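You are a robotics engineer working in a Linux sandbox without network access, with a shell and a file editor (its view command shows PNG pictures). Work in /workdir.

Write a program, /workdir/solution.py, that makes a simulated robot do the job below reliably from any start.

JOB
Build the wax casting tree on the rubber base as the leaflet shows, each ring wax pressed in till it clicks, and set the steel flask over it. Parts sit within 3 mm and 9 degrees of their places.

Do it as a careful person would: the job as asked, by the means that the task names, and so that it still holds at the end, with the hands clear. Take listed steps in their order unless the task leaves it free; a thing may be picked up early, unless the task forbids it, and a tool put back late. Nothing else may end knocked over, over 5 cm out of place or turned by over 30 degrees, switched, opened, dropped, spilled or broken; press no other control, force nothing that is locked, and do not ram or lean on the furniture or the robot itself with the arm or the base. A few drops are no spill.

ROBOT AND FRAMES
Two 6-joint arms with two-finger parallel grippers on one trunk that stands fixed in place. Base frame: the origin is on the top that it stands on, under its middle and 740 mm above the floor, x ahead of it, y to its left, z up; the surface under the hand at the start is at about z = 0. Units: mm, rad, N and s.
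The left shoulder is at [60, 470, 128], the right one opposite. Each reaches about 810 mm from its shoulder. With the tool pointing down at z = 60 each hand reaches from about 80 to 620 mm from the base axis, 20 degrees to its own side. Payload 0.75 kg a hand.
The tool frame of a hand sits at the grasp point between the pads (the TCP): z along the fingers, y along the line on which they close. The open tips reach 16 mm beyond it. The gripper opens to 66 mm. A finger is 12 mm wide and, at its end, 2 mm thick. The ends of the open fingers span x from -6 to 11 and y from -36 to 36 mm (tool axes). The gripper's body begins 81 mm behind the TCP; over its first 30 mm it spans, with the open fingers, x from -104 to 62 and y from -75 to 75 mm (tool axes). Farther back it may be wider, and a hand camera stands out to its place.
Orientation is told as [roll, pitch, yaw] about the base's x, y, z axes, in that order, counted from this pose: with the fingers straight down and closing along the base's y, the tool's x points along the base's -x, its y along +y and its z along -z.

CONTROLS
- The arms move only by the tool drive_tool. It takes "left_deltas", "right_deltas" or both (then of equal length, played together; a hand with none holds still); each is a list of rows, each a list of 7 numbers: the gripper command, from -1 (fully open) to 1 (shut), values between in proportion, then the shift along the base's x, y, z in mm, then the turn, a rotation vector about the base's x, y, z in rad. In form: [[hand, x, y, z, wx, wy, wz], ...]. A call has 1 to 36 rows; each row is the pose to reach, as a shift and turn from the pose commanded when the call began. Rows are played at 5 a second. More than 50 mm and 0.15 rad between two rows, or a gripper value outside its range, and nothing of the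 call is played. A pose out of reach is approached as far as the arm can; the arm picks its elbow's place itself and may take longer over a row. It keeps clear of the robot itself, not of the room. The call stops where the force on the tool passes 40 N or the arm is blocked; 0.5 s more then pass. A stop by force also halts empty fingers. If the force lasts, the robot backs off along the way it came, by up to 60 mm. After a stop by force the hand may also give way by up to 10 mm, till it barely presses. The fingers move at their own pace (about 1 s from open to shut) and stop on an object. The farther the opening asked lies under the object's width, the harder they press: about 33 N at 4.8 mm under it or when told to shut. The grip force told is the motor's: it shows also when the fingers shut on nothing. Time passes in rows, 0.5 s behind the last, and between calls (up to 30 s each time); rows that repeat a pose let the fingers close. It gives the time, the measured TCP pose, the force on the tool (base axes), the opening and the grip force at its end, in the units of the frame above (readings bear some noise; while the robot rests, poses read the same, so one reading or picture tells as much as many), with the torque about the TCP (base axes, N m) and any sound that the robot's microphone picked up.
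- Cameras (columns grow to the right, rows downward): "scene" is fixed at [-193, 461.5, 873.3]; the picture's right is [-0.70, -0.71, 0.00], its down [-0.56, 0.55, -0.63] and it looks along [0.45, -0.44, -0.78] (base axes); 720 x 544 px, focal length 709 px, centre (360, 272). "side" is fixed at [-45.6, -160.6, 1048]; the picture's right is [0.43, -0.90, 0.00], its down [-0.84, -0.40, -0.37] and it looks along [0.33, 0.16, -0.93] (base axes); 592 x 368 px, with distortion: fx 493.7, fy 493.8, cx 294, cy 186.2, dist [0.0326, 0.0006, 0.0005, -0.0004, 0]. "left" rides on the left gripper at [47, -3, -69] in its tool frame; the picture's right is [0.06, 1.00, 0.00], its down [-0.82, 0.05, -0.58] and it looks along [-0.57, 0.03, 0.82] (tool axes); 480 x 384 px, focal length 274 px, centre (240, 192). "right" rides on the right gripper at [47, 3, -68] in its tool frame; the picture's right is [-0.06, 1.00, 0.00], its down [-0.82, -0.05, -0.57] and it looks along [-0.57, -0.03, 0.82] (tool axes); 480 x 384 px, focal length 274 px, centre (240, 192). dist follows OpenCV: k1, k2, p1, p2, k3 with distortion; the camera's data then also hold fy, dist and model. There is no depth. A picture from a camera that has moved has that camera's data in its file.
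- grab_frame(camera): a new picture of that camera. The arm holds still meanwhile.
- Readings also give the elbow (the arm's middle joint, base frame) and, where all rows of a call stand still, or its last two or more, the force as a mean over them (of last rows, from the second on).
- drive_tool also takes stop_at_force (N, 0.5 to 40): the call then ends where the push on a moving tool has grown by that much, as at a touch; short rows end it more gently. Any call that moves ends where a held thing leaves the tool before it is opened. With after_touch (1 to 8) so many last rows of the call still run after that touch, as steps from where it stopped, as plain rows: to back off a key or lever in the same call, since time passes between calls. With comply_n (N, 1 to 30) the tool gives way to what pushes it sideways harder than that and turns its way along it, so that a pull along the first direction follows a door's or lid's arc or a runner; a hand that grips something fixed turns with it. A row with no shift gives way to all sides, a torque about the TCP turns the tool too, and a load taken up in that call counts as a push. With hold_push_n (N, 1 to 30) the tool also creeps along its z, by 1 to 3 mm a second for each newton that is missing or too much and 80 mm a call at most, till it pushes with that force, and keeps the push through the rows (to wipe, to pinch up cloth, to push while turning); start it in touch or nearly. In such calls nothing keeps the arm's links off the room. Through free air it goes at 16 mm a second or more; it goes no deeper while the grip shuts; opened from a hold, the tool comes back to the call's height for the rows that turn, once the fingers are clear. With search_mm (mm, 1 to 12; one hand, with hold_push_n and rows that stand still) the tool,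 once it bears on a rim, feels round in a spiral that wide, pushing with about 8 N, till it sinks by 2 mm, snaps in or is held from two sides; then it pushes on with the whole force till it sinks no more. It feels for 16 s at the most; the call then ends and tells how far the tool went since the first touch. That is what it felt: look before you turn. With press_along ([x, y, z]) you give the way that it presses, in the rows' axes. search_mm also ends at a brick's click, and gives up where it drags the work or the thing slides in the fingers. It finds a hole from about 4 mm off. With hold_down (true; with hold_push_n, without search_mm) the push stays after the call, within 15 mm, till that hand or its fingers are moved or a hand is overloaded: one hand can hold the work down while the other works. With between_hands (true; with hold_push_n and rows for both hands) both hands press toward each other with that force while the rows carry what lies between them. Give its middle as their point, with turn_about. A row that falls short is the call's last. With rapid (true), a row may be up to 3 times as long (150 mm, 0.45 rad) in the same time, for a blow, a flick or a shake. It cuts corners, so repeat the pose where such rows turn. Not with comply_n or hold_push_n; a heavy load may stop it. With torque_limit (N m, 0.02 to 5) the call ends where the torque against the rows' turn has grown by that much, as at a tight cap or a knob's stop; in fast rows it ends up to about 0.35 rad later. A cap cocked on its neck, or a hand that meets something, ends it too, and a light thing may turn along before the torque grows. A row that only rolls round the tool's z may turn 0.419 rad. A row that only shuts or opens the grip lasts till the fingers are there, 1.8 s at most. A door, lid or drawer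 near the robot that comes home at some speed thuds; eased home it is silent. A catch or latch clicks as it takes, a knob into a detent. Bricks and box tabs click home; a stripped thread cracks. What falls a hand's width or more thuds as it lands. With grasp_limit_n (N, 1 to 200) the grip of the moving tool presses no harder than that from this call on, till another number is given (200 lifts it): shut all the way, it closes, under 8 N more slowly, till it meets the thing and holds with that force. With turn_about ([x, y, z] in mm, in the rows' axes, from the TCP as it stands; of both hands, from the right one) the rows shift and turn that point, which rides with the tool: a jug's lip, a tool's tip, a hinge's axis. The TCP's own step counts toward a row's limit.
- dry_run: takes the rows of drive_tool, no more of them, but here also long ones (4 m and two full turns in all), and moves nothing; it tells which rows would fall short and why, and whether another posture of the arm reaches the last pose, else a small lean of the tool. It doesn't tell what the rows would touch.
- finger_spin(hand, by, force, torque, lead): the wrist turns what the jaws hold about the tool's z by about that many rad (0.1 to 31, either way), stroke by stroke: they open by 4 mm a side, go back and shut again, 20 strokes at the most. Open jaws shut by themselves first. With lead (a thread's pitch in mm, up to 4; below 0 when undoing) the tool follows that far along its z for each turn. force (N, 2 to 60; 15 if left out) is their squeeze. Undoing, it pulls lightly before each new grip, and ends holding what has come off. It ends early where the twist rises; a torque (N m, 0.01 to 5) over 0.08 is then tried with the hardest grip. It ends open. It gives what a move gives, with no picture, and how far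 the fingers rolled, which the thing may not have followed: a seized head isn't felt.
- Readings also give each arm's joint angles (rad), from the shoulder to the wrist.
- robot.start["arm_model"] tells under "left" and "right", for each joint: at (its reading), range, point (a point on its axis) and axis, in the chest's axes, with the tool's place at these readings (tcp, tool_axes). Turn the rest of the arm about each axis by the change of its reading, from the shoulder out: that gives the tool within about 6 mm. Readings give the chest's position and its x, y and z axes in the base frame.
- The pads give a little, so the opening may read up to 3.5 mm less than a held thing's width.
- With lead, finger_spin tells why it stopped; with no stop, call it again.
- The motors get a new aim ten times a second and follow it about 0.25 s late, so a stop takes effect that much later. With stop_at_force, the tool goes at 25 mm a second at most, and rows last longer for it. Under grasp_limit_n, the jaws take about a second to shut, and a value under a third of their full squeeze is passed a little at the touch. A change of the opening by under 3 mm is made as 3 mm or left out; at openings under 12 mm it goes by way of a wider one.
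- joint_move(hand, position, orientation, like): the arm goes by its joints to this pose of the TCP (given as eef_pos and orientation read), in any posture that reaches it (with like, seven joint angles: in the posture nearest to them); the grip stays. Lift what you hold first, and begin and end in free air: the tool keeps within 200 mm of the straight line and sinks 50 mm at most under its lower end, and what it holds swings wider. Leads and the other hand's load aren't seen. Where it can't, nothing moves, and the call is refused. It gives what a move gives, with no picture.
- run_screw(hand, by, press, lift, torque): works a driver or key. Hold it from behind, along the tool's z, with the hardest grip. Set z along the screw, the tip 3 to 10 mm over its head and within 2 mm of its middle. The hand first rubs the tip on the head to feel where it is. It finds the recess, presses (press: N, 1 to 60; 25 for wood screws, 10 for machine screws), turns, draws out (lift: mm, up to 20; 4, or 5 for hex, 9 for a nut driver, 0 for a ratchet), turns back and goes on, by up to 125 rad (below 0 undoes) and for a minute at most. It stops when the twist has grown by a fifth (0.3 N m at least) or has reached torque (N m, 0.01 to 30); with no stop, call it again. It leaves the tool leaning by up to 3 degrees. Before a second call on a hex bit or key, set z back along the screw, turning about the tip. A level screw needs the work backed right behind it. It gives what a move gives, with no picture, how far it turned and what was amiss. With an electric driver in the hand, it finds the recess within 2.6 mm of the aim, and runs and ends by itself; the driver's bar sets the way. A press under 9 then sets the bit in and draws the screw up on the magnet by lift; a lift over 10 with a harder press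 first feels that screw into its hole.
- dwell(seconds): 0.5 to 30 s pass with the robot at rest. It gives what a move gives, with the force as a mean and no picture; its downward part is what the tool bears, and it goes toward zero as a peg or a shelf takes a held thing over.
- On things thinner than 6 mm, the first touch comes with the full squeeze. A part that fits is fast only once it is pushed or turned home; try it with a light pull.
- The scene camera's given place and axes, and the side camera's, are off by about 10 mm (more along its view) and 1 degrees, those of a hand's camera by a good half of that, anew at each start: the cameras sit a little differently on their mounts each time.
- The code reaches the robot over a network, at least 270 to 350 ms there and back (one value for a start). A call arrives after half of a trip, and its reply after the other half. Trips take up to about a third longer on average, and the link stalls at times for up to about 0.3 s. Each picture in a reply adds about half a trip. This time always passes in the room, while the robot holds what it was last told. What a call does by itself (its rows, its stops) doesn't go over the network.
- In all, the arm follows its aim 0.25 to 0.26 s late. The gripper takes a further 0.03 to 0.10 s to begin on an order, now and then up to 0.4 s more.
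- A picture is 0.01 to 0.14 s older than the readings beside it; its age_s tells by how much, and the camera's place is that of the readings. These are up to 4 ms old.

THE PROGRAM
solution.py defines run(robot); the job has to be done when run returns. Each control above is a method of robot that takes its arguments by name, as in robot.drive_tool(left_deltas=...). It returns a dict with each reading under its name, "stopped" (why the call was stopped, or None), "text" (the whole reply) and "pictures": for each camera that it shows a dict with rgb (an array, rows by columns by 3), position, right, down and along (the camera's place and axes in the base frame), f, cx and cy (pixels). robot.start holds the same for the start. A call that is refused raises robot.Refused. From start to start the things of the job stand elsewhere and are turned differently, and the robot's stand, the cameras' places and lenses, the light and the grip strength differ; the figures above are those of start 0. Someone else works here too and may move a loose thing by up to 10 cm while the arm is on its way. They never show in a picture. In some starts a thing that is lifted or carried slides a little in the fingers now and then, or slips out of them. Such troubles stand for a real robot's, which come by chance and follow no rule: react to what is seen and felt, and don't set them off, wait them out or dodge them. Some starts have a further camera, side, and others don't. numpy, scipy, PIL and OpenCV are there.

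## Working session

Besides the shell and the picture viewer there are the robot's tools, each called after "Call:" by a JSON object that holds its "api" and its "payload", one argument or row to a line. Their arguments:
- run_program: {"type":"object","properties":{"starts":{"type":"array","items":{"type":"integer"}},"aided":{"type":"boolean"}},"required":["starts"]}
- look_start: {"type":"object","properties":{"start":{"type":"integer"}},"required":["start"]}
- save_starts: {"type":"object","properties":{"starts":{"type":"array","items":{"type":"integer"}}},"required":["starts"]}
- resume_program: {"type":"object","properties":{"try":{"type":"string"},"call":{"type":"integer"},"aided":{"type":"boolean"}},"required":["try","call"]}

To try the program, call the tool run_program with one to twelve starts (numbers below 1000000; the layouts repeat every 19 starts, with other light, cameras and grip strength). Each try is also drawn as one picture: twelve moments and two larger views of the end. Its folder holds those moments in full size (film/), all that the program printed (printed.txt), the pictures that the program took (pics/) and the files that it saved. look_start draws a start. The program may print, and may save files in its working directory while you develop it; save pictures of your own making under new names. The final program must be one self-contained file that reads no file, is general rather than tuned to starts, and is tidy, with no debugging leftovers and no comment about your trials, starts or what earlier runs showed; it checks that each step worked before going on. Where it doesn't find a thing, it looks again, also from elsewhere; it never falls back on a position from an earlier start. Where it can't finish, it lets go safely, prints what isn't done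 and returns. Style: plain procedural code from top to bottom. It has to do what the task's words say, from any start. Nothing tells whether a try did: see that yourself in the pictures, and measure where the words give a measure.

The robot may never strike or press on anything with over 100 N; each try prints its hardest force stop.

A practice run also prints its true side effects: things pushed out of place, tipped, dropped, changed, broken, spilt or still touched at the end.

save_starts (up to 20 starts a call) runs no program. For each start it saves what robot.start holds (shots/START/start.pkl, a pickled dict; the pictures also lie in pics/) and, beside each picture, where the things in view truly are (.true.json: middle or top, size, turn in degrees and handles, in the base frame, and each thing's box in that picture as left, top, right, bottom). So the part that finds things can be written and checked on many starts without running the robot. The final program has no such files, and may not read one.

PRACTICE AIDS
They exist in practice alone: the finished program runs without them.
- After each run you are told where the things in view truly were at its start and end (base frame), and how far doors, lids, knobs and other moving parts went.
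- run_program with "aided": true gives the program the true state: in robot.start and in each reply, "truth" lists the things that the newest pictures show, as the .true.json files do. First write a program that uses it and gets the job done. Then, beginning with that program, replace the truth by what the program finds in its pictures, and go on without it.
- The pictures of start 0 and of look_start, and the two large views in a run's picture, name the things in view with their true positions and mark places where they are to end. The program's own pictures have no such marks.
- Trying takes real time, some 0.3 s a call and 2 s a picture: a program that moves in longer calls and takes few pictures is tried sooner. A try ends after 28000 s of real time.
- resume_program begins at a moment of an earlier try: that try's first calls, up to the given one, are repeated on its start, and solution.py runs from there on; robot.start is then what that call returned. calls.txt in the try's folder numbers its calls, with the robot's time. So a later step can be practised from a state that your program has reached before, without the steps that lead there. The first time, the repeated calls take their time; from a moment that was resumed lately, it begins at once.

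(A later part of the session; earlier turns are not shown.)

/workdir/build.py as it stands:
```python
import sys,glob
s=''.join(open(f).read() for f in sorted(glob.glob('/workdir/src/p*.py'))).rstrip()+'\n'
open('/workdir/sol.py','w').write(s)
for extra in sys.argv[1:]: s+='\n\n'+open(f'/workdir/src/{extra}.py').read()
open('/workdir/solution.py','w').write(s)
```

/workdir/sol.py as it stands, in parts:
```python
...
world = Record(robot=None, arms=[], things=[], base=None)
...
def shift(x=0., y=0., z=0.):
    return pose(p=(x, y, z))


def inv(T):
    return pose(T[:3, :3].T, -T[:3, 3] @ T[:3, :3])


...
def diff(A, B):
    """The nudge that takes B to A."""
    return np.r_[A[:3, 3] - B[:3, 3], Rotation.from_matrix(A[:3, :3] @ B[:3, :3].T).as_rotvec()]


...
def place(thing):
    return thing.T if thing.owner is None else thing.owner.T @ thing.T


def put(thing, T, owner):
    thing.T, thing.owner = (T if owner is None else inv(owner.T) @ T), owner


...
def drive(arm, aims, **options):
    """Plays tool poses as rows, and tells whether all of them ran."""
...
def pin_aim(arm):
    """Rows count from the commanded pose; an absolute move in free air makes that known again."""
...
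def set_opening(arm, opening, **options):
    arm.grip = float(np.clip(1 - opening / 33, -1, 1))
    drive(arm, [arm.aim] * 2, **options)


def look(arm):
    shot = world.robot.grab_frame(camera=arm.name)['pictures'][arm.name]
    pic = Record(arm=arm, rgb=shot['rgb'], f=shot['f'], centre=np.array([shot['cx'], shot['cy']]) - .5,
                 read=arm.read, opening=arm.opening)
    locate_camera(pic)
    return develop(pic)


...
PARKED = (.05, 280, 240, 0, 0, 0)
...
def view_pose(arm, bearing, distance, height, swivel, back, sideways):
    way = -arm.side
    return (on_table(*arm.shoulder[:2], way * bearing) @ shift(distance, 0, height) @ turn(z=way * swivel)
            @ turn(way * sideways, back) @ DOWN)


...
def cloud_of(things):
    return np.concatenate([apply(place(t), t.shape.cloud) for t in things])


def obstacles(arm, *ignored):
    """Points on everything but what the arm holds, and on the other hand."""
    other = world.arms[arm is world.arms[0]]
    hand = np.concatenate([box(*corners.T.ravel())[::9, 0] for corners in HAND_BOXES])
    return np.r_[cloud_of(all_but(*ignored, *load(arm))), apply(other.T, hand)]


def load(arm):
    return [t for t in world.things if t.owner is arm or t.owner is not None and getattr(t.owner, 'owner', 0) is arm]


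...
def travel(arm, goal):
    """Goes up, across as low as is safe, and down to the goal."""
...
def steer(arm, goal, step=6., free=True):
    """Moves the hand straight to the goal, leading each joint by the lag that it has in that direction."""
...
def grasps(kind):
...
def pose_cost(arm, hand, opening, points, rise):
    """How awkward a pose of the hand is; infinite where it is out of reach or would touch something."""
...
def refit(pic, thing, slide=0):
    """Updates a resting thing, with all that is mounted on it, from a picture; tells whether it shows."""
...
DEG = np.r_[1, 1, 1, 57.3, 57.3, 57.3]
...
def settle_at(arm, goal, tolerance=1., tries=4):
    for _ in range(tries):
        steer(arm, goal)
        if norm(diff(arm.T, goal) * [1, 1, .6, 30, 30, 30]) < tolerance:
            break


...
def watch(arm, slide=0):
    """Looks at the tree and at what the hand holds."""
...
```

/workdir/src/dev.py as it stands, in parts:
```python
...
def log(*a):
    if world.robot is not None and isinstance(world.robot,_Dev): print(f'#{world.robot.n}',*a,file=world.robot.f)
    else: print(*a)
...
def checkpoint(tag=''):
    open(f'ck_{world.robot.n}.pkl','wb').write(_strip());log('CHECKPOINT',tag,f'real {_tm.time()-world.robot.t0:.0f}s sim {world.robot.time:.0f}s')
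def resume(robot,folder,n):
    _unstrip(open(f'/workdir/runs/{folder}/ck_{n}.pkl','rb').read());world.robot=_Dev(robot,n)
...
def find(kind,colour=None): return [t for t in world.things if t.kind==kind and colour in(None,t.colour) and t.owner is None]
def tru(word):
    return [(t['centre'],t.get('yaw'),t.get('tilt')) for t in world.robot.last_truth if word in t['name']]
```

```bash
cd /workdir && cat src/p3*.py src/p4*.py
```

```text
# ---------------------------------------------------------------- arms

UPPER_ARM, FOREARM, TOOL_LENGTH = np.array([59.5, 0, 300]), 300., 199.75
JOINT_LOW = np.array([-3., -1.7, .42, -2.9, .25, -2.95])
JOINT_HIGH = np.array([3., 1.19, 3., 2.9, 2.15, 2.95])
# How far the joints end beyond their aim after a falling move and after a rising move.
USUAL_LAG = np.array([[.003, .027, .008, .003, .004, .002], [-.003, .005, -.003, -.003, -.002, -.002]])
TIPS = shift(4, 0, 15)
DOWN = turn(y=PI)


def camera_pose(shot):
    u, _, v = np.linalg.svd(np.c_[shot['right'], shot['down'], shot['along']])
    return pose(u @ v, shot['position'])


def tool_reading(name, reply):
    return pose(Rotation.from_euler('xyz', reply[name + '_orientation']).as_matrix(), reply[name + '_eef_pos']) @ DOWN


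def new_arm(name, start):
    """errors holds 6 joint offsets, 4 joint sags per N m, and a nudge of the hand on the wrist."""
    read = tool_reading(name, start)
    shot = start['pictures'].get(name) or world.robot.grab_frame(camera=name)['pictures'][name]
    camera = inv(read) @ camera_pose(shot)
    shoulder = np.add(start['arm_model'][name]['point'][1], start['chest position'])
    arm = Record(name=name, shoulder=shoulder, side=np.sign(shoulder[1]), errors=np.zeros(16), cast=np.ones(3),
                 camera=inv(TIPS) @ camera, aim=read, aim_known=False, grip=-1.,
                 lag=USUAL_LAG.copy())
    take_readings(arm, start)
    return arm


def joints(arm, tool):
    """Joint angles for a tool pose, with the elbow up; a pose out of reach gives a straight arm."""
    wrist = apply(tool, [0, 0, -TOOL_LENGTH]) - arm.shoulder
    upper, crook = norm(UPPER_ARM), np.arctan2(UPPER_ARM[0], UPPER_ARM[2])
    bend = np.arccos(np.clip((wrist @ wrist - upper ** 2 - FOREARM ** 2) / (2 * upper * FOREARM), -1, 1))
    lean = np.arctan2(norm(wrist[:2]), wrist[2]) - np.arctan2(FOREARM * np.sin(bend), upper + FOREARM * np.cos(bend))
    waist = np.arctan2(wrist[1], wrist[0])
    M = turn(y=-lean - bend) @ turn(z=-waist) @ tool
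    return np.array([waist, lean - crook, bend + crook, np.arctan2(M[1, 2], M[0, 2]),
                     np.arccos(np.clip(M[2, 2], -1, 1)), np.arctan2(M[2, 1], -M[2, 0])])


def chain(arm, q):
    """A point on each joint's axis, the axes, and the tool's pose."""
    frames = [shift(*arm.shoulder) @ turn(z=q[0])]
    for link in (turn(y=q[1]), shift(*UPPER_ARM) @ turn(y=q[2]), shift(z=FOREARM) @ turn(z=q[3]),
                 turn(y=q[4]), turn(z=q[5])):
        frames.append(frames[-1] @ link)
    frames = np.array(frames)
    return frames[:, :3, 3], frames[range(6), :3, [2, 1, 1, 2, 1, 2]], frames[5] @ shift(z=TOOL_LENGTH)


def jacobian(arm, q, point):
    origins, axes, _ = chain(arm, q)
    return np.r_[np.cross(axes, point - origins).T, axes.T]


def error_terms(arm, q):
    """How the joint offsets and the sag under the arm's own weight add to the joint angles."""
    origins, axes, tool = chain(arm, q)
    torque = np.zeros(6)
    for n, mass, centre in ((2, .8, .3 * origins[1] + .7 * origins[2]), (3, .75, .4 * origins[2] + .6 * origins[3]),
                            (6, .85, apply(tool, [-12, 0, -115]))):
        torque[:n] += np.cross(axes[:n], centre - origins[:n])[:, 2] * -.00981 * mass
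    return np.c_[np.eye(6), np.diag(torque)[:, 1:5]]


def true_hand(arm, read):
    q = joints(arm, read)
    return chain(arm, q + error_terms(arm, q) @ arm.errors[:10])[2] @ nudge(TIPS, arm.errors[10:])


def joints_for(arm, hand):
    """The joint readings at which the hand truly has this pose."""
    q = joints(arm, hand @ inv(nudge(TIPS, arm.errors[10:])))
    return q - error_terms(arm, q) @ arm.errors[:10]


def joint_room(arm, hand):
    q = joints(arm, hand @ inv(TIPS)) - arm.errors[:6]
    return min((q - JOINT_LOW).min(), (JOINT_HIGH - q).min())


def take_readings(arm, reply):
    arm.reply, arm.read, arm.opening = reply, tool_reading(arm.name, reply), reply[arm.name + '_opening']
    arm.T = true_hand(arm, arm.read)


def drive(arm, aims, **options):
    """Plays tool poses as rows, and tells whether all of them ran."""
    for first in range(0, len(aims), 36):
        part = aims[first:first + 36]
        rows = [[arm.grip, *diff(aim, arm.aim).tolist()] for aim in part]
        reply = world.robot.drive_tool(**{arm.name + '_deltas': rows}, **options)
        take_readings(arm, reply)
        arm.aim = part[-1]
        if reply['stopped'] or 'hold_push_n' in options:
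            arm.aim, arm.aim_known = arm.read, False
        if reply['stopped']:
            return False
    return True


def pin_aim(arm):
    """Rows count from the commanded pose; an absolute move in free air makes that known again."""
    if not arm.aim_known:
        angles = Rotation.from_matrix((arm.aim @ DOWN)[:3, :3]).as_euler('xyz')
        try:
            take_readings(arm, world.robot.joint_move(hand=arm.name, position=arm.aim[:3, 3].tolist(),
                                                      orientation=angles.tolist(),
                                                      like=arm.reply[arm.name + '_joint angles']))
            arm.aim_known = True
        except world.robot.Refused:
            pass


def joint_rows(arm, stations, step=40.):
    """Tool poses from the present aim through these joint angles, at most step mm apart."""
    aims, q = [], joints(arm, arm.aim)
    for goal in stations:
        goal = np.clip(goal, JOINT_LOW - .025, JOINT_HIGH + .025)
        for n in range(1, 200):
            way = [chain(arm, q + (goal - q) * k / n)[2] for k in range(n + 1)]
            if all(norm(d[:3]) < step and norm(d[3:]) < .145 for d in map(diff, way[1:], way)):
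                break
        aims, q = aims + way[1:], goal
    return aims


def set_opening(arm, opening, **options):
    arm.grip = float(np.clip(1 - opening / 33, -1, 1))
    drive(arm, [arm.aim] * 2, **options)


def look(arm):
    shot = world.robot.grab_frame(camera=arm.name)['pictures'][arm.name]
    pic = Record(arm=arm, rgb=shot['rgb'], f=shot['f'], centre=np.array([shot['cx'], shot['cy']]) - .5,
                 read=arm.read, opening=arm.opening)
    locate_camera(pic)
    return develop(pic)


def locate_camera(pic):
    pic.hand = true_hand(pic.arm, pic.read)
    pic.T = pic.hand @ pic.arm.camera


# ---------------------------------------------------------------- survey

# Views of the table: bearing from the shoulder toward the table's middle, distance from
# the shoulder, height, and the hand's swivel, backward lean and sideways lean.
VIEWS = [(.2, 350, 250, 0, .15, 0), (.6, 400, 240, -.6, .3, -.15), (1., 430, 225, 0, .15, 0),
         (1.15, 440, 200, -1.2, .35, -.2), (1.3, 390, 230, .5, .3, .1), (1.75, 250, 240, 0, .45, 0),
         (1.2, 260, 240, -.5, .3, .25), (.8, 330, 200, 1., .4, .2), (.6, 230, 240, 0, .3, 0),
         (.1, 240, 240, .4, .5, -.2)]
PARKED = (.05, 280, 240, 0, 0, 0)
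WANTED = {('base', 'black'): 1, ('rod', 'red'): 1, ('spacer', 'red'): 1, ('runner', 'orange'): 1,
          ('runner', 'yellow'): 1, ('blue', 'blue'): 4, ('green', 'green'): 4, ('purple', 'purple'): 1}


def view_pose(arm, bearing, distance, height, swivel, back, sideways):
    way = -arm.side
    return (on_table(*arm.shoulder[:2], way * bearing) @ shift(distance, 0, height) @ turn(z=way * swivel)
            @ turn(way * sideways, back) @ DOWN)


def fit_fingers(pic, camera):
    """How well the fingers' outline fits, and the camera's pose on the hand that follows from it."""
    bare = Record(**{**vars(pic), 'opening': 1e3, 'T': pic.hand @ camera})
    pair = [new_thing(kind, 'black', T) for kind, (_, T, _) in zip(('finger', 'thumb'), fingers(pic))]
    result = fit(bare, pair, trust([8, 8, 8, .01, .01, .01]), 50, (25, 18, 12, 8, 5, 3, 2))
    return result.score, inv(result.T @ shift(y=-pic.opening / 2)) @ bare.T


def calibrate_camera(arm, pics):
    """Finds the camera's colour cast and its true place on the hand."""
    arm.cast = np.median([colour_cast(pic.rgb[:len(pic.rgb) // 2]) for pic in pics], 0)
    rough = [fit_fingers(develop(pic), arm.camera @ shift(z=depth))
             for pic, depth in zip(pics, np.linspace(-22, 22, len(pics)))]
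    start = pose(arm.camera[:3, :3], max(rough, key=lambda r: r[0])[1][:3, 3])
    fine = sorted((fit_fingers(pic, start) for pic in pics), key=lambda r: -r[0])
    arm.camera = nudge(start, np.median([diff(camera, start) for _, camera in fine[:7]], 0))
    for pic in pics:
        locate_camera(pic)


def sightings(pics, slack):
    seen = []
    for pic in pics:
        for colour in KINDS:
            for thing in detect(pic, colour, slack):
                thing.pic, thing.in_camera = pic, inv(pic.T) @ thing.T
                seen.append(thing)
    return seen


def group_sightings(seen, gate):
    """Lists of the sightings that show one and the same thing, the clearest first."""
    groups = []
    for thing in sorted(seen, key=lambda t: -t.merit):
        near = [(apart(g[0].T, thing.T), k) for k, g in enumerate(groups)
                if (g[0].kind, g[0].colour, g[0].rest) == (thing.kind, thing.colour, thing.rest)
                and not any(t.pic is thing.pic for t in g)]
        if near and min(near)[0] < gate:
            groups[min(near)[1]].append(thing)
        else:
            groups.append([thing])
    return sorted(groups, key=lambda g: -sum(t.merit - .6 for t in g))


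def calibrate_arms(pics, groups):
    """Adjusts both arms' errors till all views agree on where things rest on the table."""
    sigma = np.r_[np.tile([.03] * 6 + [.004] * 4 + [1.2] * 3 + [.005] * 3, 2), [.002] * 6 * len(pics),
                  [100.] * 2 * len(groups)]
    spots = [np.mean([t.T[:2, 3] for t in g], 0) for g in groups]
    x = np.r_[world.arms[0].errors, world.arms[1].errors, np.zeros(len(sigma) - 32)]
    for softness in (1e5, 1e4, 1e3, 100, 20, 10, 10):
        A, b = np.diag(sigma ** -2), -x / sigma ** 2
        for g, group in enumerate(groups):
            for thing in group:
                arm, lie = thing.pic.arm, RESTS[thing.kind][thing.rest][0]
                own = 16 * (arm is world.arms[1]) + np.arange(16)
                play = 32 + 6 * [p is thing.pic for p in pics].index(True) + np.arange(6)
                spot = 32 + 6 * len(pics) + 2 * g + np.arange(2)
                q = joints(arm, thing.pic.read)
                terms = error_terms(arm, q)
                hand = chain(arm, q + terms @ x[own[:10]] + x[play])[2] @ nudge(TIPS, x[own[10:]])
                T, R = hand @ arm.camera @ thing.in_camera, hand[:3, :3]
                miss = np.r_[T[:2, 3] - spots[g] - x[spot], T[2, 3] - lie[2, 3],
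                             np.cross(UP, T[:3, :3] @ lie[2, :3])[:2]]
                by_joints = jacobian(arm, q, T[:3, 3])
                by_hand = np.block([[R, np.cross(R.T, T[:3, 3] - hand[:3, 3]).T], [0 * R, R]])
                J = np.c_[by_joints @ terms, by_hand, by_joints, -np.eye(6, 2)][:5]
                sight = np.r_[T[:3, 3] - thing.pic.T[:3, 3], 0, 0] * .2 / thing.shape.radius
                spread = np.linalg.inv(thing.fit.info + trust([30, 30, 30, .3, .3, .3]))[:5, :5]
                W = np.linalg.inv(4 * spread + np.outer(sight, sight) + np.diag([.05, .05, .05, 1e-5, 1e-5]))
                W /= 1 + miss @ W @ miss / softness
                index = np.r_[own, play, spot]
                A[np.ix_(index, index)] += J.T @ W @ J
                b[index] -= J.T @ W @ miss
        x += np.linalg.solve(A, b)
    world.arms[0].errors, world.arms[1].errors = x[:16], x[16:32]
    for pic in pics:
        locate_camera(pic)


def settled(thing):
    """A thing's pose set flat on the table, the way that it rests."""
    lie = RESTS[thing.kind][thing.rest][0] if thing.rest else shift()
    spot = thing.T @ inv(lie)
    return on_table(*spot[:2, 3], yaw_of(spot)) @ lie


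def holder_of(thing):
    """The rack or block in which a thing stands, if any."""
    for t in world.things:
        if thing.rest == 'racked' and t.colour == 'wood':
            if (abs(apply(inv(t.T), thing.T[:3, 3])) < t.shape.cloud.max(0))[:2].all():
                return t


def sweep(pics, points, tangents, spots):
    """For each spot (x, y), how well an outline set down there lies on edges in all pictures."""
    total, count = np.zeros(len(spots)), np.zeros(len(spots))
    points = (points + np.c_[spots, np.zeros(len(spots))][:, None]).astype(np.float32)
    for pic in pics:
        shade = np.log(cv2.GaussianBlur(pic.luma, (0, 0), 1.2) + 20)
        slope = np.dstack([cv2.Sobel(shade, cv2.CV_32F, 1, 0), cv2.Sobel(shade, cv2.CV_32F, 0, 1)])
        doubled = (slope[..., 0] + 1j * slope[..., 1]) ** 2
        doubled = cv2.GaussianBlur((doubled / (abs(doubled) + .02)).view(np.float32).reshape(slope.shape), (0, 0), 1.5)
        clear = cv2.erode((render(pic, fingers(pic)) == 0).astype(np.uint8), np.ones((13, 13)))
        pixels = project(pic, points)
        way = project(pic, points + tangents) - pixels
        angle = 2 * np.arctan2(way[..., 1], way[..., 0])
        edge = sample(doubled, pixels)
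        shown = in_view(pic, pixels) & (sample(clear, pixels, cv2.INTER_NEAREST) > 0)
        total -= ((edge[..., 0] * np.cos(angle) + edge[..., 1] * np.sin(angle)) * shown).sum(1)
        count += shown.sum(1)
    return total / (count + points.shape[1])


def grid(x0, x1, y0, y1, step):
    return np.mgrid[x0:x1 + 1e-6:step, y0:y1 + 1e-6:step].reshape(2, -1).T


def find_leaflet(pics):
    s = np.linspace(0, 1, 12)[:, None]
    lines = [([0, -210, 0], [0, 210, 0]), ([0, 0, 0], [0, 210, 0]),
             ([0, -210, 0], [100, 0, 198]), ([0, 210, 0], [100, 0, 198])]
    points = np.concatenate([a + s * np.array(d) for a, d in lines])
    tangents = np.concatenate([np.tile(d / norm(d), (len(s), 1)) for _, d in lines])
    spots, found = grid(330, 600, -200, 200, 5), []
    for yaw in np.arange(-.2, .21, .02):
        merit = sweep(pics, apply(turn(z=yaw), points), apply(turn(z=yaw), tangents), spots)
        found.append((merit.max(), *spots[merit.argmax()], yaw))
    return new_thing('leaflet', None, on_table(*max(found)[1:]))


def find_flask(pics, spots):
    """The flask's rim and the near half of its foot stand out as edges, though its colour does not."""
    a = np.arange(32) * PI / 16
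    circle = np.c_[np.cos(a), np.sin(a), 0 * a]
    points = np.r_[44.5 * circle + 120 * UP, 45 * circle[::2]]
    solid = np.concatenate([apply(t.T, t.shape.cloud) for t in world.things if t.colour is None])
    spots = spots[cKDTree(solid[:, :2]).query(spots)[0] > 35]
    merit = sweep(pics, points, np.cross(UP, np.r_[circle, circle[::2]]), spots)
    return new_thing('flask', 'steel', on_table(*spots[merit.argmax()])) if merit.max() > .2 else None


def find_holders(pics):
    """The wooden racks and the rod's block, from a map of where the pictures show wood."""
    cells = np.dstack([*np.mgrid[0:600:2., -500:500:2.], np.full((300, 500), 16.)])
    votes, views = np.zeros((2, 300, 500))
    for pic in pics:
        pixels = project(pic, cells)
        shown = in_view(pic, pixels) & (sample(render(pic, fingers(pic)), pixels, cv2.INTER_NEAREST) == 0)
        shown = shown * (1 - sample(pic.masks['blue'] + pic.masks['red'], pixels))
        if any(t.kind == 'flask' for t in world.things):
            flask = [(t.shape, t.T, t.colour) for t in world.things if t.kind == 'flask']
            shown *= sample(render(pic, flask), pixels, cv2.INTER_NEAREST) == 0
        votes, views = votes + shown * sample(pic.masks['wood'], pixels), views + shown
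    wood = cv2.morphologyEx((votes > .6 * views + .1).astype(np.uint8), cv2.MORPH_CLOSE, np.ones((15, 15)))
    wood = cv2.morphologyEx(wood, cv2.MORPH_OPEN, np.ones((7, 7)))
    found = []
    for contour in cv2.findContours(wood, cv2.RETR_EXTERNAL, cv2.CHAIN_APPROX_NONE)[0]:
        (x, y), (a, b), angle = cv2.minAreaRect(cells[contour[:, 0, 1], contour[:, 0, 0], :2].astype(np.float32))
        kind = 'rack' if 150 < max(a, b) < 245 else 'block' if 38 < max(a, b) < 70 else None
        if kind and 24 < min(a, b) < 55:
            found.append(new_thing(kind, 'wood', on_table(x, y, np.radians(angle) + (a > b) * PI / 2)))
    return found


def missing():
    return {key: n - sum((t.kind, t.colour) == key for t in world.things) for key, n in WANTED.items()}


def adopt(groups):
    """Takes the best-seen things into the world, as far as such things are missing."""
    for group in groups:
        thing = group[0]
        if missing()[thing.kind, thing.colour] and not any(
                t.colour == thing.colour and apart(place(t), thing.T) < 14 for t in world.things):
            thing.T[:2, 3] = np.median([t.T[:2, 3] for t in group], 0)
            if holder_of(thing):
                thing.T[:3, :3] = holder_of(thing).T[:3, :3]
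            world.things.append(new_thing(thing.kind, thing.colour, settled(thing), thing.rest))


def understand(pics):
    """Calibrates cameras and arms on the first pictures, and maps the table."""
    for arm in world.arms:
        calibrate_camera(arm, [pic for pic in pics if pic.arm is arm])
    seen = sightings(pics, 12)
    for gate, unsure in ((40, ('rod', 'blue')), (14, ('rod',))):
        groups = group_sightings([t for t in seen if t.kind not in unsure], gate)
        calibrate_arms(pics, [g for g in groups if len(g) > 1])
        for thing in seen:
            thing.T = thing.pic.T @ thing.in_camera
    world.things = [find_leaflet(pics), new_thing('post', None, shift(x=-5))]
    world.things += [new_thing('pedestal', None, shift(*arm.shoulder[:2])) for arm in world.arms]
    world.things += filter(None, [find_flask(pics, grid(-40, 600, -520, 520, 5))])
    world.things += find_holders(pics)
    groups = group_sightings(sightings(pics, 2), 12)
    calibrate_arms(pics, [g for g in groups if len(g) > 1])
    adopt(groups)


def survey():
    """Both hands look the table over from above."""
    world.arms = [new_arm(name, world.robot.start) for name in ('left', 'right')]
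    for arm in world.arms:
        pin_aim(arm)
        drive(arm, joint_rows(arm, [joints_for(arm, view_pose(arm, *PARKED))]))
    pics = []
    for arm in world.arms:
        for view in VIEWS:
            drive(arm, joint_rows(arm, [joints_for(arm, view_pose(arm, *view))] * 2))
            pics.append(look(arm))
        drive(arm, joint_rows(arm, [joints_for(arm, view_pose(arm, *PARKED))]))
    understand(pics)
```

```bash
cd /workdir && cat src/p5*.py src/p6*.py src/p7*.py src/dev.py src/e1.py
```

```text
# ---------------------------------------------------------------- keeping clear

# Gripper rail, camera, bracket and wrist in the hand's frame, as lowest and highest corner.
HAND_BOXES = np.array([[(-34, -75, -127), (26, 75, -96)], [(26, -25, -135), (59, 25, -79)],
                       [(-108, -30, -165), (-30, 30, -116)], [(-35, -40, -245), (35, 40, -127)]], float)


def cloud_of(things):
    return np.concatenate([apply(place(t), t.shape.cloud) for t in things])


def obstacles(arm, *ignored):
    """Points on everything but what the arm holds, and on the other hand."""
    other = world.arms[arm is world.arms[0]]
    hand = np.concatenate([box(*corners.T.ravel())[::9, 0] for corners in HAND_BOXES])
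    return np.r_[cloud_of(all_but(*ignored, *load(arm))), apply(other.T, hand)]


def load(arm):
    return [t for t in world.things if t.owner is arm or t.owner is not None and getattr(t.owner, 'owner', 0) is arm]


def outside(margins):
    return norm(np.maximum(margins, 0)) + np.minimum(margins.max(-1), 0)


def clearance(arm, hand, opening, points):
    """The room left around the fingers, and around the rest of the hand and the forearm."""
    origins = chain(arm, joints(arm, hand @ inv(TIPS)))[0]
    elbow, forearm = origins[2], origins[3] - origins[2]
    tall = points[points[:, 2] > origins[3, 2] - 110] - elbow
    body = norm(tall - np.outer(np.clip(tall @ forearm / FOREARM ** 2, 0, 1), forearm)).min(initial=99) - 45
    local = apply(inv(hand), points)
    local = local[(abs(local - [-25, 0, -110]) < [125, 115, 160]).all(1)]
    for low, high in HAND_BOXES:
        body = min(body, outside(np.maximum(low - local, local - high)).min(initial=99),
                   hand[2, 3] + np.minimum(hand[2, :3] * low, hand[2, :3] * high).sum())
    x, y, z = local.T
    y = abs(y) - opening / 2
    x0, x1, y0, y1 = (np.interp(-z, [-s[4] for s in FINGER], [s[k] for s in FINGER]) for k in range(4))
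    margins = np.c_[np.maximum(x0 - x, x - x1), np.maximum(y0 - y, y - y1), np.maximum(z, -96 - z)]
    return outside(margins).min(initial=99), body


def raised(arm, hand, height, inward=0.):
    """The pose at another height, drawn toward the shoulder as far as the arm's reach needs."""
    toward = np.r_[arm.shoulder[:2] - hand[:2, 3], 0]
    poses = [shift(*toward / norm(toward) * (inward + d) + (height - hand[2, 3]) * UP) @ hand
             for d in range(0, 130, 5)]
    return next((T for T in poses if joint_room(arm, T) > -.02), poses[0])


def route_room(arm, stations, points, near):
    """The least room for the hand and its load on the way through these joint angles."""
    carried = apply(inv(arm.T), cloud_of(load(arm)))[::5] if load(arm) else np.zeros((1, 3))
    room = 99.
    for q in subdivide(np.array(stations), .09):
        hand = true_hand(arm, chain(arm, np.clip(q, JOINT_LOW, JOINT_HIGH))[2])
        cargo = apply(hand, carried)
        room = min(room, cargo[:, 2].min(), near.query(cargo, distance_upper_bound=40)[0].min(),
                   *clearance(arm, hand, arm.opening, points))
        if room < 0:
            break
    return room


def travel(arm, goal):
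    """Goes up, across as low as is safe, and down to the goal."""
    points = obstacles(arm)
    near, routes = cKDTree(points), []
    lowest = max(min(arm.T[2, 3], goal[2, 3]), 40)
    for inward, height in [(d, h) for d in (0, 60, 140) for h in lowest + np.arange(0, 240, 30) if h < 330]:
        ends = [raised(arm, T, max(height, T[2, 3])) for T in (arm.T, goal)]
        poses = [ends[0], *[raised(arm, T, T[2, 3], inward) for T in ends if inward], ends[1]]
        routes.append((route_room(arm, [joints_for(arm, T) for T in poses], points, near), poses))
        if routes[-1][0] > 24:
            break
    room, poses = max(routes, key=lambda r: r[0])
    if room < 3:
        raise Trouble('there is no clear way for the arm')
    pin_aim(arm)
    stations = [joints_for(arm, T) - arm.lag.mean(0) for T in poses + [goal]]
    if not drive(arm, joint_rows(arm, stations, 30 if load(arm) else 42)):
        raise Trouble(f'the arm was stopped on its way: {arm.reply["stopped"]}')


def steer(arm, goal, step=6., free=True):
    """Moves the hand straight to the goal, leading each joint by the lag that it has in that direction."""
    way = diff(goal, arm.T)
    count = int(max(norm(way[:3]) / step, norm(way[3:]) / .06)) + 1
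    path = np.array([joints_for(arm, nudge(arm.T, way * k / count)) for k in range(count + 1)])
    rising = .5 + np.clip((path[-1] - path[0]) / .003, -.5, .5)
    share = np.array([1 - rising, rising])
    drive(arm, joint_rows(arm, np.r_[path, path[-1:]] - (share * arm.lag).sum(0)))
    if free and not arm.reply['stopped']:
        arm.lag += share * np.clip(joints(arm, arm.read) - path[-1], -.02, .02) * LEARN


LEARN = .35


# ---------------------------------------------------------------- planning

TILTS = (0, .25, -.25, .5, -.5)
ROUND = np.arange(12) * PI / 6
# How far each kind of thing rises above its goal before it is let down, and the hand above it before a grasp.
HOVER = dict(rod=40, runner=80, spacer=62, flask=135)


def fan(point, yaws, tilts, width, depth=0., cost=0.):
    """Grasps about a point of a thing: the hand's pose in the thing's frame, the width, and a price."""
    return [Record(T=point @ turn(z=yaw) @ turn(y=tilt) @ DOWN @ shift(z=depth), width=width,
                   cost=cost + 6 * abs(tilt) - tilt) for yaw in yaws for tilt in tilts]


def grasps(kind):
    if kind == 'rod':
        return fan(shift(z=33), ROUND[::3], TILTS + (.785,), 8.)
    if kind == 'runner':
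        return [g for tilt in TILTS for g in fan(shift(z=6 + 4.9 * abs(tilt)), ROUND[::3], [tilt], 16.5)]
    if kind == 'spacer':
        return fan(shift(z=24), ROUND, TILTS + (.785,), 17.8)
    if kind in ('flask', 'base'):
        point, width = (shift(0, 44.2, 104), 2.) if kind == 'flask' else (shift(0, 50, 8), 5.)
        return [g for bearing in ROUND for g in fan(turn(z=bearing) @ point, (0, PI), TILTS, width)]
    across = fan(shift(z=-1.5), (PI / 2, -PI / 2), TILTS + (.785, .95, 1.25, PI / 2), 21.4, 2.5)
    return across + (fan(shift(z=7), (0, PI), TILTS, 7.7, 2.5) if kind == 'blue' else [])


def pose_cost(arm, hand, opening, points, rise):
    """How awkward a pose of the hand is; infinite where it is out of reach or would touch something."""
    room = min(joint_room(arm, hand), joint_room(arm, shift(z=rise) @ hand))
    if room < .03:
        return np.inf
    by_fingers, by_body = clearance(arm, hand, opening, points)
    if by_fingers < 1.5 or by_body < 6:
        return np.inf
    return .25 / room + 8 / by_fingers + 30 / by_body


def best_grasp(thing, goals, arms=None):
    """The least awkward way for one arm to take a thing from where it rests to one of the goals."""
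    best = Record(cost=np.inf)
    for arm in arms or world.arms:
        points = obstacles(arm, thing)
        ways = [(g.cost + pose_cost(arm, place(thing) @ g.T, g.width + 10, points, 35), g) for g in grasps(thing.kind)]
        for cost, grasp in sorted(ways, key=lambda w: w[0]):
            for goal in goals if cost < best.cost else []:
                total = cost + pose_cost(arm, goal @ grasp.T, grasp.width + 5, points, HOVER.get(thing.kind, 30))
                if total < best.cost:
                    best = Record(cost=total, arm=arm, grasp=grasp, goal=goal)
    return best if best.cost < np.inf else None


# ---------------------------------------------------------------- watching

def refit(pic, thing, slide=0):
    """Updates a resting thing, with all that is mounted on it, from a picture; tells whether it shows."""
    group = tree() if thing is world.base else [thing]
    round_ = len(group) == 1 and (not thing.rest or not RESTS[thing.kind][thing.rest][1])
    swivel = 1e-4 if round_ else .02 if thing.rest == 'racked' else .1
    result = fit(pic, group, trust([6, 6, 1.5, .01, .01, swivel]), slide, anchor=settled(thing))
    log('refit', thing.kind, f'{result.score:.2f} {result.length:.0f}', diff(result.T, thing.T) * DEG, result.T[:3, 3])
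    if result.score < .55 or result.length < 30:
        return False
    thing.T = result.T
    return True


def refit_held(pic, thing, slide=0):
    """Updates where a thing sits between the fingers; tells whether it shows there."""
    result = fit(pic, [thing], trust([1.5, .3, 1., .02, .06, .02], pic.hand, place(thing)), slide, (8, 5, 3, 2),
                 pic.hand @ thing.gripped)
    log('held', thing.kind, f'{result.score:.2f} {result.length:.0f}', diff(inv(pic.hand) @ result.T, thing.gripped) * DEG)
    if result.score < .55 or result.length < 30:
        return False
    put(thing, result.T, pic.arm)
    return True


def find_hole(pic):
    """Turns the base's model till its square hole lies on the dark square in the picture."""
    side = np.c_[np.full(7, 4.3), np.linspace(-3.4, 3.4, 7), np.full(7, 22.)]
    pairs = np.stack([np.concatenate([apply(Q, side + [d, 0, 0]) for Q in QUARTERS]) for d in (-.6, .6)])
    spots, found = np.c_[grid(-1.5, 1.5, -1.5, 1.5, .25), np.zeros(169)], []
    for yaw in np.arange(-45, 45, .5) * PI / 180:
        points = apply(world.base.T, apply(turn(z=yaw), pairs)[:, None] + spots[:, None])
        inner, outer = (sample(pic.luma, project(pic, p)) for p in points)
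        found.append((((outer - inner) / (outer + inner + 10)).mean(1).max(), yaw))
    merit, yaw = max(found)
    log('hole', f'{merit:.2f} {min(found)[0]:.2f}', np.degrees(yaw), np.degrees(yaw_of(world.base.T) + yaw) % 90)
    world.base.T = world.base.T @ turn(z=yaw)


DEG = np.r_[1, 1, 1, 57.3, 57.3, 57.3]


# ---------------------------------------------------------------- handling

def settle_at(arm, goal, tolerance=1., tries=4):
    for _ in range(tries):
        steer(arm, goal)
        if norm(diff(arm.T, goal) * [1, 1, .6, 30, 30, 30]) < tolerance:
            break


def pick(arm, thing, grasp):
    top = cloud_of([thing])[:, 2].max()
    rise = top - (place(thing) @ grasp.T)[2, 3]
    set_opening(arm, grasp.width + 16)
    travel(arm, shift(z=rise + 30) @ place(thing) @ grasp.T)
    refit(look(arm), thing, 25)
    settle_at(arm, shift(z=rise + 8) @ place(thing) @ grasp.T, 1.5)
    refit(look(arm), thing)
    settle_at(arm, shift(z=3) @ place(thing) @ grasp.T)
    refit(look(arm), thing)
    steer(arm, shift(z=-1) @ place(thing) @ grasp.T, free=False)
    set_opening(arm, 0)
    log('gripped', thing.kind, arm.opening, diff(inv(arm.T) @ thing.T, inv(grasp.T)) * DEG)
    d = diff(inv(arm.T) @ thing.T @ grasp.T, np.eye(4)) * [1, 0, 1, 0, 1, 0]
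    thing.T = thing.gripped = nudge(np.eye(4), d) @ inv(grasp.T)
    thing.owner = arm
    refit_held(look(arm), thing)
    steer(arm, shift(z=32) @ arm.T)
    refit_held(look(arm), thing, 10)


def watch(arm, slide=0):
    """Looks at the tree and at what the hand holds."""
    pic = look(arm)
    for thing in load(arm):
        if not refit_held(pic, thing):
            raise Trouble(f'the {thing.kind} does not show in the fingers')
    if not refit(pic, world.base, slide):
        raise Trouble('the tree is not where it was')
    return pic


def insert(arm, thing, seat, mouth):
    """Lets a held thing down into its seat on the tree; it starts to engage mouth mm above the seat."""
    def hand_for(height, aside=(0, 0)):
        return world.base.T @ seat @ shift(*aside, height) @ inv(thing.T)

    def offset():
        return diff(inv(world.base.T @ seat) @ place(thing), np.eye(4))

    travel(arm, hand_for(mouth + 28))
    pic = watch(arm, 20)
    if thing.kind == 'rod':
        find_hole(pic)
    steer(arm, hand_for(mouth + 7))
    watch(arm)
    for attempt in range(20):
        settle_at(arm, hand_for(mouth + 3.5), .8, 3)
        steer(arm, hand_for(mouth - 6.5), 2.5, False)
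        watch(arm)
        log('PECK', thing.kind, offset() * DEG - [0, 0, mouth, 0, 0, 0], arm.reply[arm.name + '_ft_force'], tru(thing.colour))
        if offset()[2] < mouth - 4.5:
            break
        steer(arm, shift(z=7) @ arm.T, free=False)
    else:
        raise Trouble(f'the {thing.kind} does not go on')
    for _ in range(8):
        height = offset()[2]
        steer(arm, shift(z=-min(12, height + 4)) @ arm.T, 3, False)
        watch(arm)
        log('SLIDE', thing.kind, offset() * DEG, arm.reply[arm.name + '_ft_force'], tru(thing.colour), tru('base'))
        if offset()[2] > height - 2:
            break
    set_opening(arm, arm.opening + 8)
    put(thing, world.base.T @ seat, world.base)
    watch(arm)
    steer(arm, shift(z=cloud_of(tree())[:, 2].max() + 15 - arm.T[2, 3]) @ arm.T)
    watch(arm)
    log('DONE', tru(thing.colour), tru('base'))


import pickle as _pk, time as _tm, os as _os, sys as _sys, glob as _gl
np.set_printoptions(precision=2,suppress=True,linewidth=220)
_sys.path.insert(0,'/workdir')
class _Dev:
    def __init__(s,robot,n=0):
        s.r=robot;s.n=n;s.Refused=robot.Refused;s.start=robot.start;s.truth={};s.t0=_tm.time();s.time=0
        s.f=open('log.txt','w',buffering=1);s.c=open('replies.txt','w',buffering=1);s.note(robot.start)
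    def note(s,rep):
        for t in rep.get('truth') or []: s.truth.setdefault(t['name'],[])
        if rep.get('truth'): s.last_truth=rep['truth']
    def __getattr__(s,name):
        fn=getattr(s.r,name)
        def call(**kw):
            s.n+=1;rep=fn(**kw);s.note(rep);s.time=rep.get('time',s.time)
            if name!='grab_frame':
                h=kw.get('hand') or ('left' if 'left_deltas' in kw else 'right')
                skip=('left_','right_','left joints','right joints','chest','time','pictures','text','truth','stops so')
                extra={k:v for k,v in rep.items() if not k.startswith(skip) and v}
                opt={k:(len(v) if 'deltas' in k else v) for k,v in kw.items() if k not in('position','orientation','like','hand')}
                s.c.write(f"#{s.n} t{rep.get('time')} {name[:5]} {opt} {rep.get(h+'_eef_pos')} F{rep.get(h+'_ft_force')} o{rep.get(h+'_opening')} g{rep.get(h+'_finger_force')} {extra or ''}\n")
            return rep
        return call
def log(*a):
    if world.robot is not None and isinstance(world.robot,_Dev): print(f'#{world.robot.n}',*a,file=world.robot.f)
    else: print(*a)
def _strip():
    for t in world.things: t.shape=None
    s=_pk.dumps({k:v for k,v in vars(world).items() if k!='robot'})
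    for t in world.things: t.shape=SHAPES[t.kind]
    return s
def _unstrip(s):
    vars(world).update(_pk.loads(s))
    for t in world.things: t.shape=SHAPES[t.kind]
    for a in world.arms: vars(a).setdefault('lag',USUAL_LAG.copy())
def checkpoint(tag=''):
    open(f'ck_{world.robot.n}.pkl','wb').write(_strip());log('CHECKPOINT',tag,f'real {_tm.time()-world.robot.t0:.0f}s sim {world.robot.time:.0f}s')
def resume(robot,folder,n):
    _unstrip(open(f'/workdir/runs/{folder}/ck_{n}.pkl','rb').read());world.robot=_Dev(robot,n)
_look=look
def look(arm):
    pic=_look(arm);pic.n=world.robot.n
    _os.makedirs('v',exist_ok=True)
    _pk.dump((arm.name,{k:v for k,v in vars(pic).items() if k not in('arm','luma','chroma','masks','rgb')},cv2.imencode('.png',pic.rgb)[1],_strip(),getattr(world.robot,'__dict__',{}).get('last_truth')),open(f'v/{pic.n}.pkl','wb'))
    return pic
def load_pic(folder,n):
    name,d,png,w,truth=_pk.load(open(f'/workdir/runs/{folder}/v/{n}.pkl','rb'));_unstrip(w)
    return develop(Record(arm=[a for a in world.arms if a.name==name][0],rgb=cv2.imdecode(png,1),truth=truth,**d))
def find(kind,colour=None): return [t for t in world.things if t.kind==kind and colour in(None,t.colour) and t.owner is None]
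def tru(word):
    return [(t['centre'],t.get('yaw'),t.get('tilt')) for t in world.robot.last_truth if word in t['name']]
def run(robot):
    resume(robot,'017_start0',130)
    base=world.base;[t for t in tree() if t.kind=='rod'][0].T[2,3]=6
    try:
      for k in range(4):
        r=find('blue')[0]
        plan=best_grasp(r,[base.T@shift(*apply(QUARTERS[k],[BRANCH,0,34+COLLAR]))@Q for Q in QUARTERS[::2]]);log('plan',plan.cost,plan.arm.name,plan.grasp.width)
        arm=plan.arm;pick(arm,r,plan.grasp);seat=world.seat=inv(base.T)@plan.goal;checkpoint('picked')
        hand_for=lambda h:base.T@seat@shift(z=h)@inv(r.T)
        offset=lambda:diff(inv(base.T@seat)@place(r),np.eye(4))
        travel(arm,hand_for(35));watch(arm,20);steer(arm,hand_for(14));watch(arm);settle_at(arm,hand_for(10.5),.8,3)
        steer(arm,hand_for(4),2.5,False)
        for i in range(6):
            watch(arm);log('PUSH',offset()*DEG,arm.reply[arm.name+'_ft_force'],[t for t in tru('blue') if t[0][1]<100])
            if arm.reply[arm.name+'_ft_force'][2]>26: break
            drive(arm,[shift(z=-1.5)@arm.aim]+[shift(z=-3)@arm.aim]*2)
        steer(arm,shift(z=1)@arm.T,free=False)
        set_opening(arm,arm.opening+8);put(r,base.T@seat,base)
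        steer(arm,shift(z=55)@arm.T);watch(arm);checkpoint('ring')
    except Trouble as e: log('TROUBLE',e)
```

```bash
cd /workdir && cat runs/018_start0/log.txt | cut -c1-220 | head -90 && sed -n 1,60p runs/018_start0/replies.txt | cut -c1-200
```

```text
#130 plan 2.9220742674925417 left 7.7
#133 refit blue 0.85 178 [-0.57 -0.33 -0.41  0.07  0.   -0.59] [271.7  191.79  29.59]
#135 refit blue 0.89 204 [ 0.19  0.05 -0.88 -0.11 -0.01 -0.64] [271.89 191.83  28.71]
#137 refit blue 0.91 220 [ 0.48  0.09 -0.54  0.09  0.02 -0.59] [272.37 191.92  28.17]
#139 gripped blue 6.2 [-0.77 -0.13 -0.6  -0.37  0.03 -0.08]
#140 held blue 0.90 184 [-0.36  0.05  0.83  0.25 -0.32 -0.15]
#142 held blue 0.93 187 [-0.43  0.1   0.81  0.24 -0.26 -0.09]
#142 CHECKPOINT picked real 22s sim 218s
#144 held blue 0.92 188 [-0.28  0.08  0.64  0.24 -0.   -0.11]
#144 refit base 0.85 949 [-1.24 -0.49  0.55  0.57 -0.51  0.72] [223.48  23.35   1.37]
#146 held blue 0.91 190 [-0.34  0.1   0.66  0.16 -0.12  0.  ]
#146 refit base 0.84 1040 [-0.27 -0.19  0.54 -0.15 -0.06 -0.17] [223.21  23.17   1.91]
#150 held blue 0.91 191 [-0.38  0.1   0.67  0.25 -0.12 -0.03]
#150 refit base 0.76 1086 [ 0.19 -0.21 -1.02  0.1  -0.29  0.61] [223.4   22.96   0.89]
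#150 PUSH [ 0.03  0.69  2.8   0.1   0.17 -0.52] [1.9, -3.5, 4.1] [([245.0, 14.0, 49.0], -15.0, 2)]
#152 held blue 0.89 193 [-0.38  0.12  0.67  0.11 -0.08  0.03]
#152 refit base 0.71 1102 [ 0.04  0.09  0.44 -0.05  0.29 -0.8 ] [223.44  23.05   1.33]
#152 PUSH [ 0.55  0.16  1.48  0.26 -0.19  0.23] [0.3, -0.1, 3.9] [([246.0, 13.0, 48.0], -15.0, 2)]
#154 held blue 0.84 164 [ 0.    0.07  0.41  0.17  0.11 -0.09]
#154 refit base 0.81 1143 [-0.44  0.3   0.03 -1.04  0.02 -1.02] [223.01  23.35   1.36]
#154 PUSH [ 0.89 -0.06 -1.75  1.22  0.17  1.37] [1.1, -1.3, 3.4] [([246.0, 13.0, 45.0], -15.0, 2)]
#156 held blue 0.90 190 [-0.41  0.07  0.64  0.27 -0.13 -0.06]
#156 refit base 0.72 1156 [ 0.03 -0.04 -0.05 -0.23  0.21 -0.32] [223.04  23.31   1.31]
#156 PUSH [ 1.69 -0.07 -3.37  1.29 -0.32  1.65] [1.5, 1.4, 5.5] [([246.0, 13.0, 43.0], -15.0, 2)]
#158 held blue 0.75 191 [-0.11  0.09  0.48  0.16  0.03  0.07]
#158 refit base 0.63 1161 [ 0.07  0.    0.09  0.36 -0.01 -0.47] [223.11  23.31   1.39]
#158 PUSH [ 1.88  0.04 -4.16  0.94 -0.24  1.99] [-0.1, 2.2, 7.4] [([247.0, 13.0, 42.0], -15.0, 2)]
#160 held blue 0.63 195 [-0.06  0.12  0.33  0.23  0.13  0.32]
#160 refit base 0.59 1192 [ 0.19  0.23 -0.27  0.52  0.83 -1.91] [223.3   23.54   1.13]
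#160 PUSH [ 1.7   0.03 -4.47  0.46 -1.22  3.68] [0.0, 1.2, 10.5] [([247.0, 11.0, 41.0], -15.0, 2)]
#165 refit base 0.93 965 [ 0.27 -0.02 -0.62 -0.58  0.3  -0.96] [223.57  23.52   0.5 ]
#165 CHECKPOINT ring real 67s sim 248s
#165 plan 3.2655426522775617 left 21.4
#168 refit blue 0.85 155 [ 0.13  0.53 -1.3  -0.1   0.01  0.02] [271.42 232.48  28.7 ]
#170 refit blue 0.91 174 [-0.04 -0.82 -0.88 -0.09 -0.01 -0.09] [271.38 231.65  27.82]
#175 refit blue 0.89 208 [-0.06 -0.39 -0.12  0.1  -0.01 -0.22] [271.32 231.26  27.7 ]
#177 gripped blue 16.9 [-0.12  0.24 -1.9   0.05 -0.02 -0.37]
#178 held blue 0.49 139 [ 0.03  0.    0.15 -0.01 -1.21  0.03]
#180 held blue 0.53 138 [ 0.19  0.02  0.15 -0.02 -0.23  0.03]
#180 CHECKPOINT picked real 86s sim 270s
#182 held blue 0.49 142 [ 0.19  0.01  0.15 -0.01 -0.19  0.02]
#182 TROUBLE the blue does not show in the fingers
#131 t199.1 drive {'left_deltas': 2} [218.6, 24.0, 117.9] F[1.0, -1.6, -5.1] o24.4 g0.0 
#132 t205.9 drive {'left_deltas': 28} [275.7, 188.5, 92.9] F[0.7, -1.2, 4.8] o24.4 g0.1 
#134 t208.7 drive {'left_deltas': 7} [274.5, 191.4, 65.9] F[0.3, -0.6, 4.9] o24.4 g0.1 
#136 t211.2 drive {'left_deltas': 5} [274.9, 191.0, 53.5] F[0.5, -0.6, 4.8] o24.4 g0.0 
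#138 t213.2 drive {'left_deltas': 3} [274.9, 191.1, 48.6] F[-0.3, -0.9, 4.7] o24.4 g0.1 
#139 t214.9 drive {'left_deltas': 2} [274.6, 191.4, 48.0] F[0.7, -1.3, 6.2] o6.2 g32.4 
#141 t217.9 drive {'left_deltas': 8} [274.3, 191.7, 83.1] F[0.2, -1.5, -6.9] o6.2 g32.5 
#143 t221.6 drive {'left_deltas': 11} [251.0, 11.1, 113.1] F[-0.6, -1.3, 4.8] o6.2 g33.1 
#145 t224.3 drive {'left_deltas': 7} [248.8, 12.9, 83.6] F[1.0, -1.5, 4.4] o6.2 g33.0 
#147 t226.4 drive {'left_deltas': 3} [248.7, 12.6, 80.7] F[-4.8, 12.2, -0.3] o6.2 g32.6 
#148 t227.8 drive {'left_deltas': 3} [248.9, 12.1, 81.1] F[-0.5, -0.1, -3.5] o6.2 g32.7 
#149 t229.7 drive {'left_deltas': 5} [249.5, 12.6, 73.6] F[1.9, -3.5, 4.1] o6.2 g32.7 
#151 t231.8 drive {'left_deltas': 3} [250.0, 11.8, 72.6] F[0.3, -0.1, 3.9] o6.2 g32.9 
#153 t233.8 drive {'left_deltas': 3} [250.1, 12.2, 69.3] F[1.1, -1.3, 3.4] o6.2 g33.6 
#155 t235.7 drive {'left_deltas': 3} [250.6, 12.1, 67.8] F[1.5, 1.4, 5.5] o6.2 g33.2 
#157 t237.8 drive {'left_deltas': 3} [251.1, 11.6, 66.9] F[-0.1, 2.2, 7.4] o6.2 g32.8 
#159 t239.8 drive {'left_deltas': 3} [251.4, 10.6, 65.7] F[0.0, 1.2, 10.5] o6.2 g33.3 
#161 t241.8 drive {'left_deltas': 3} [252.6, 9.6, 64.7] F[3.2, -6.3, 12.6] o6.2 g33.2 
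#162 t243.3 drive {'left_deltas': 3} [252.1, 8.7, 67.4] F[-2.1, 4.1, -3.7] o6.2 g32.9 
#163 t245.1 drive {'left_deltas': 2} [252.0, 8.5, 67.6] F[-3.1, 6.1, -0.9] o14.1 g0.0 
#164 t248.4 drive {'left_deltas': 12} [251.9, 9.2, 120.1] F[1.1, -1.5, -5.6] o14.1 g0.0 
#166 t250.7 drive {'left_deltas': 2} [251.7, 8.8, 122.1] F[4.4, -8.6, -3.7] o37.1 g0.1 
#167 t254.0 drive {'left_deltas': 12} [271.6, 225.7, 85.8] F[6.8, -7.4, -0.8] o37.1 g0.0 
#169 t256.6 drive {'left_deltas': 6} [271.8, 226.7, 63.5] F[1.3, -1.2, 4.7] o37.1 g0.1 
#171 t259.2 drive {'left_deltas': 6} [271.4, 225.1, 43.9] F[0.2, -0.9, 4.7] o37.1 g0.1 
#172 t260.6 drive {'left_deltas': 3} [271.7, 225.1, 43.6] F[4.6, -5.9, -2.3] o37.1 g0.0 
#173 t262.1 drive {'left_deltas': 3} [271.3, 225.7, 43.2] F[5.2, -7.2, -0.8] o37.1 g0.1 
#174 t263.5 drive {'left_deltas': 3} [271.2, 225.9, 43.1] F[1.5, -2.4, 1.7] o37.1 g0.1 
#176 t265.5 drive {'left_deltas': 3} [270.7, 226.1, 37.8] F[-1.2, 2.4, 1.4] o37.1 g0.1 
#177 t267.2 drive {'left_deltas': 2} [270.6, 226.2, 37.6] F[-0.4, 0.3, 6.5] o16.9 g32.5 {'heard': 'crack'}
#179 t270.2 drive {'left_deltas': 8} [272.3, 225.3, 71.8] F[0.7, -0.3, -7.0] o14.6 g33.2 
#181 t273.9 drive {'left_deltas': 11} [227.7, 42.7, 100.6] F[-0.5, -1.1, 4.4] o14.1 g33.0 
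```

View /workdir/start0/pics/000_scene.png

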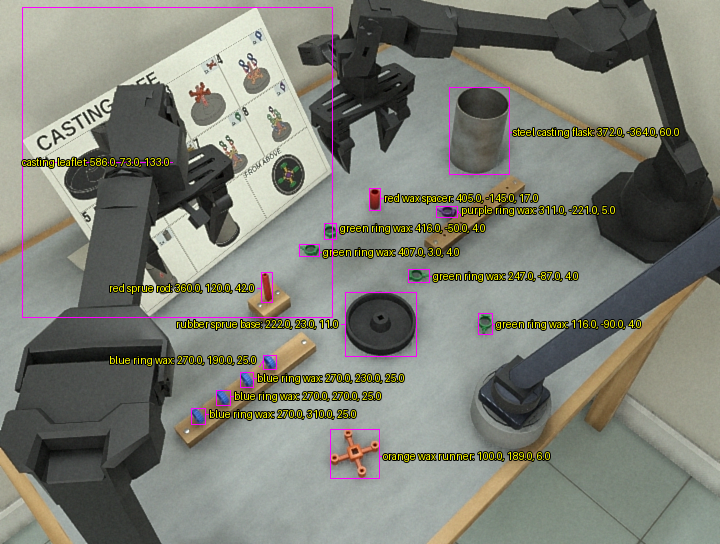

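```bash
cd /workdir && cat > src/e1.py <<'EOF'
def run(robot):
    resume(robot,'018_start0',142)
    base=world.base;arm=world.arms[0];r=load(arm)[0];seat=world.seat
    hand_for=lambda h:base.T@seat@shift(z=h)@inv(r.T)
    offset=lambda:diff(inv(base.T@seat)@place(r),np.eye(4))
    F=lambda:arm.reply[arm.name+'_ft_force']
    try:
        travel(arm,hand_for(35));watch(arm,20);steer(arm,hand_for(14));watch(arm);settle_at(arm,hand_for(10.5),.8,3)
        steer(arm,hand_for(1),2.5,False);checkpoint('in')
        for n in (6,10,14,18,22,26,30):
            drive(arm,[arm.aim]*8,hold_push_n=n)
            look(arm);log('PUSH',n,offset()*DEG,F(),arm.reply.get('heard'),[t for t in tru('blue') if t[0][1]<100],tru('orange'),tru('rod'))
            if arm.reply.get('heard'): break
        log(arm.reply['text'])
        arm.grip=1-15/33;drive(arm,[arm.aim]*2)
        drive(arm,[shift(z=15*k)@arm.aim for k in range(1,5)]);put(r,base.T@seat,base);pin_aim(arm);watch(arm)
        log('AFTER',[t for t in tru('blue') if t[0][1]<100],tru('orange'),tru('rod'));checkpoint('ring')
        for kind in ('blue','green','purple'):
            r=find(kind)[0]
            best=None
            for arm in world.arms:
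                pts=obstacles(arm,r)
                for g in grasps(kind):
                    if g.width>20:
                        c=g.cost+pose_cost(arm,place(r)@g.T,g.width+10,pts,35)
                        if best is None or c<best[0]: best=(c,arm,g)
            c,arm,grasp=best;log(kind,c,arm.name,grasp.T)
            thing=r
            top = cloud_of([thing])[:, 2].max()
            rise = top - (place(thing) @ grasp.T)[2, 3]
            set_opening(arm, grasp.width + 16)
            travel(arm, shift(z=rise + 30) @ place(thing) @ grasp.T)
            refit(look(arm), thing, 25)
            settle_at(arm, shift(z=rise + 8) @ place(thing) @ grasp.T, 1.5)
            refit(look(arm), thing)
            settle_at(arm, shift(z=3) @ place(thing) @ grasp.T)
            refit(look(arm), thing)
            steer(arm, place(thing) @ grasp.T, free=False)
            for n in (3,5,7,9,11,13,15,18,21,24,28,33):
                set_opening(arm,0,grasp_limit_n=n);log('GRIP',kind,n,arm.opening,arm.reply[arm.name+'_finger_force'],arm.reply.get('heard'))
                if n==7: look(arm)
                if arm.reply.get('heard'): break
            look(arm);set_opening(arm,35);steer(arm,shift(z=50)@arm.T)
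            travel(arm,view_pose(arm,*PARKED))
    except Trouble as e: log('TROUBLE',e)
EOF
python3 build.py dev e1
```

```text
(no output)
```

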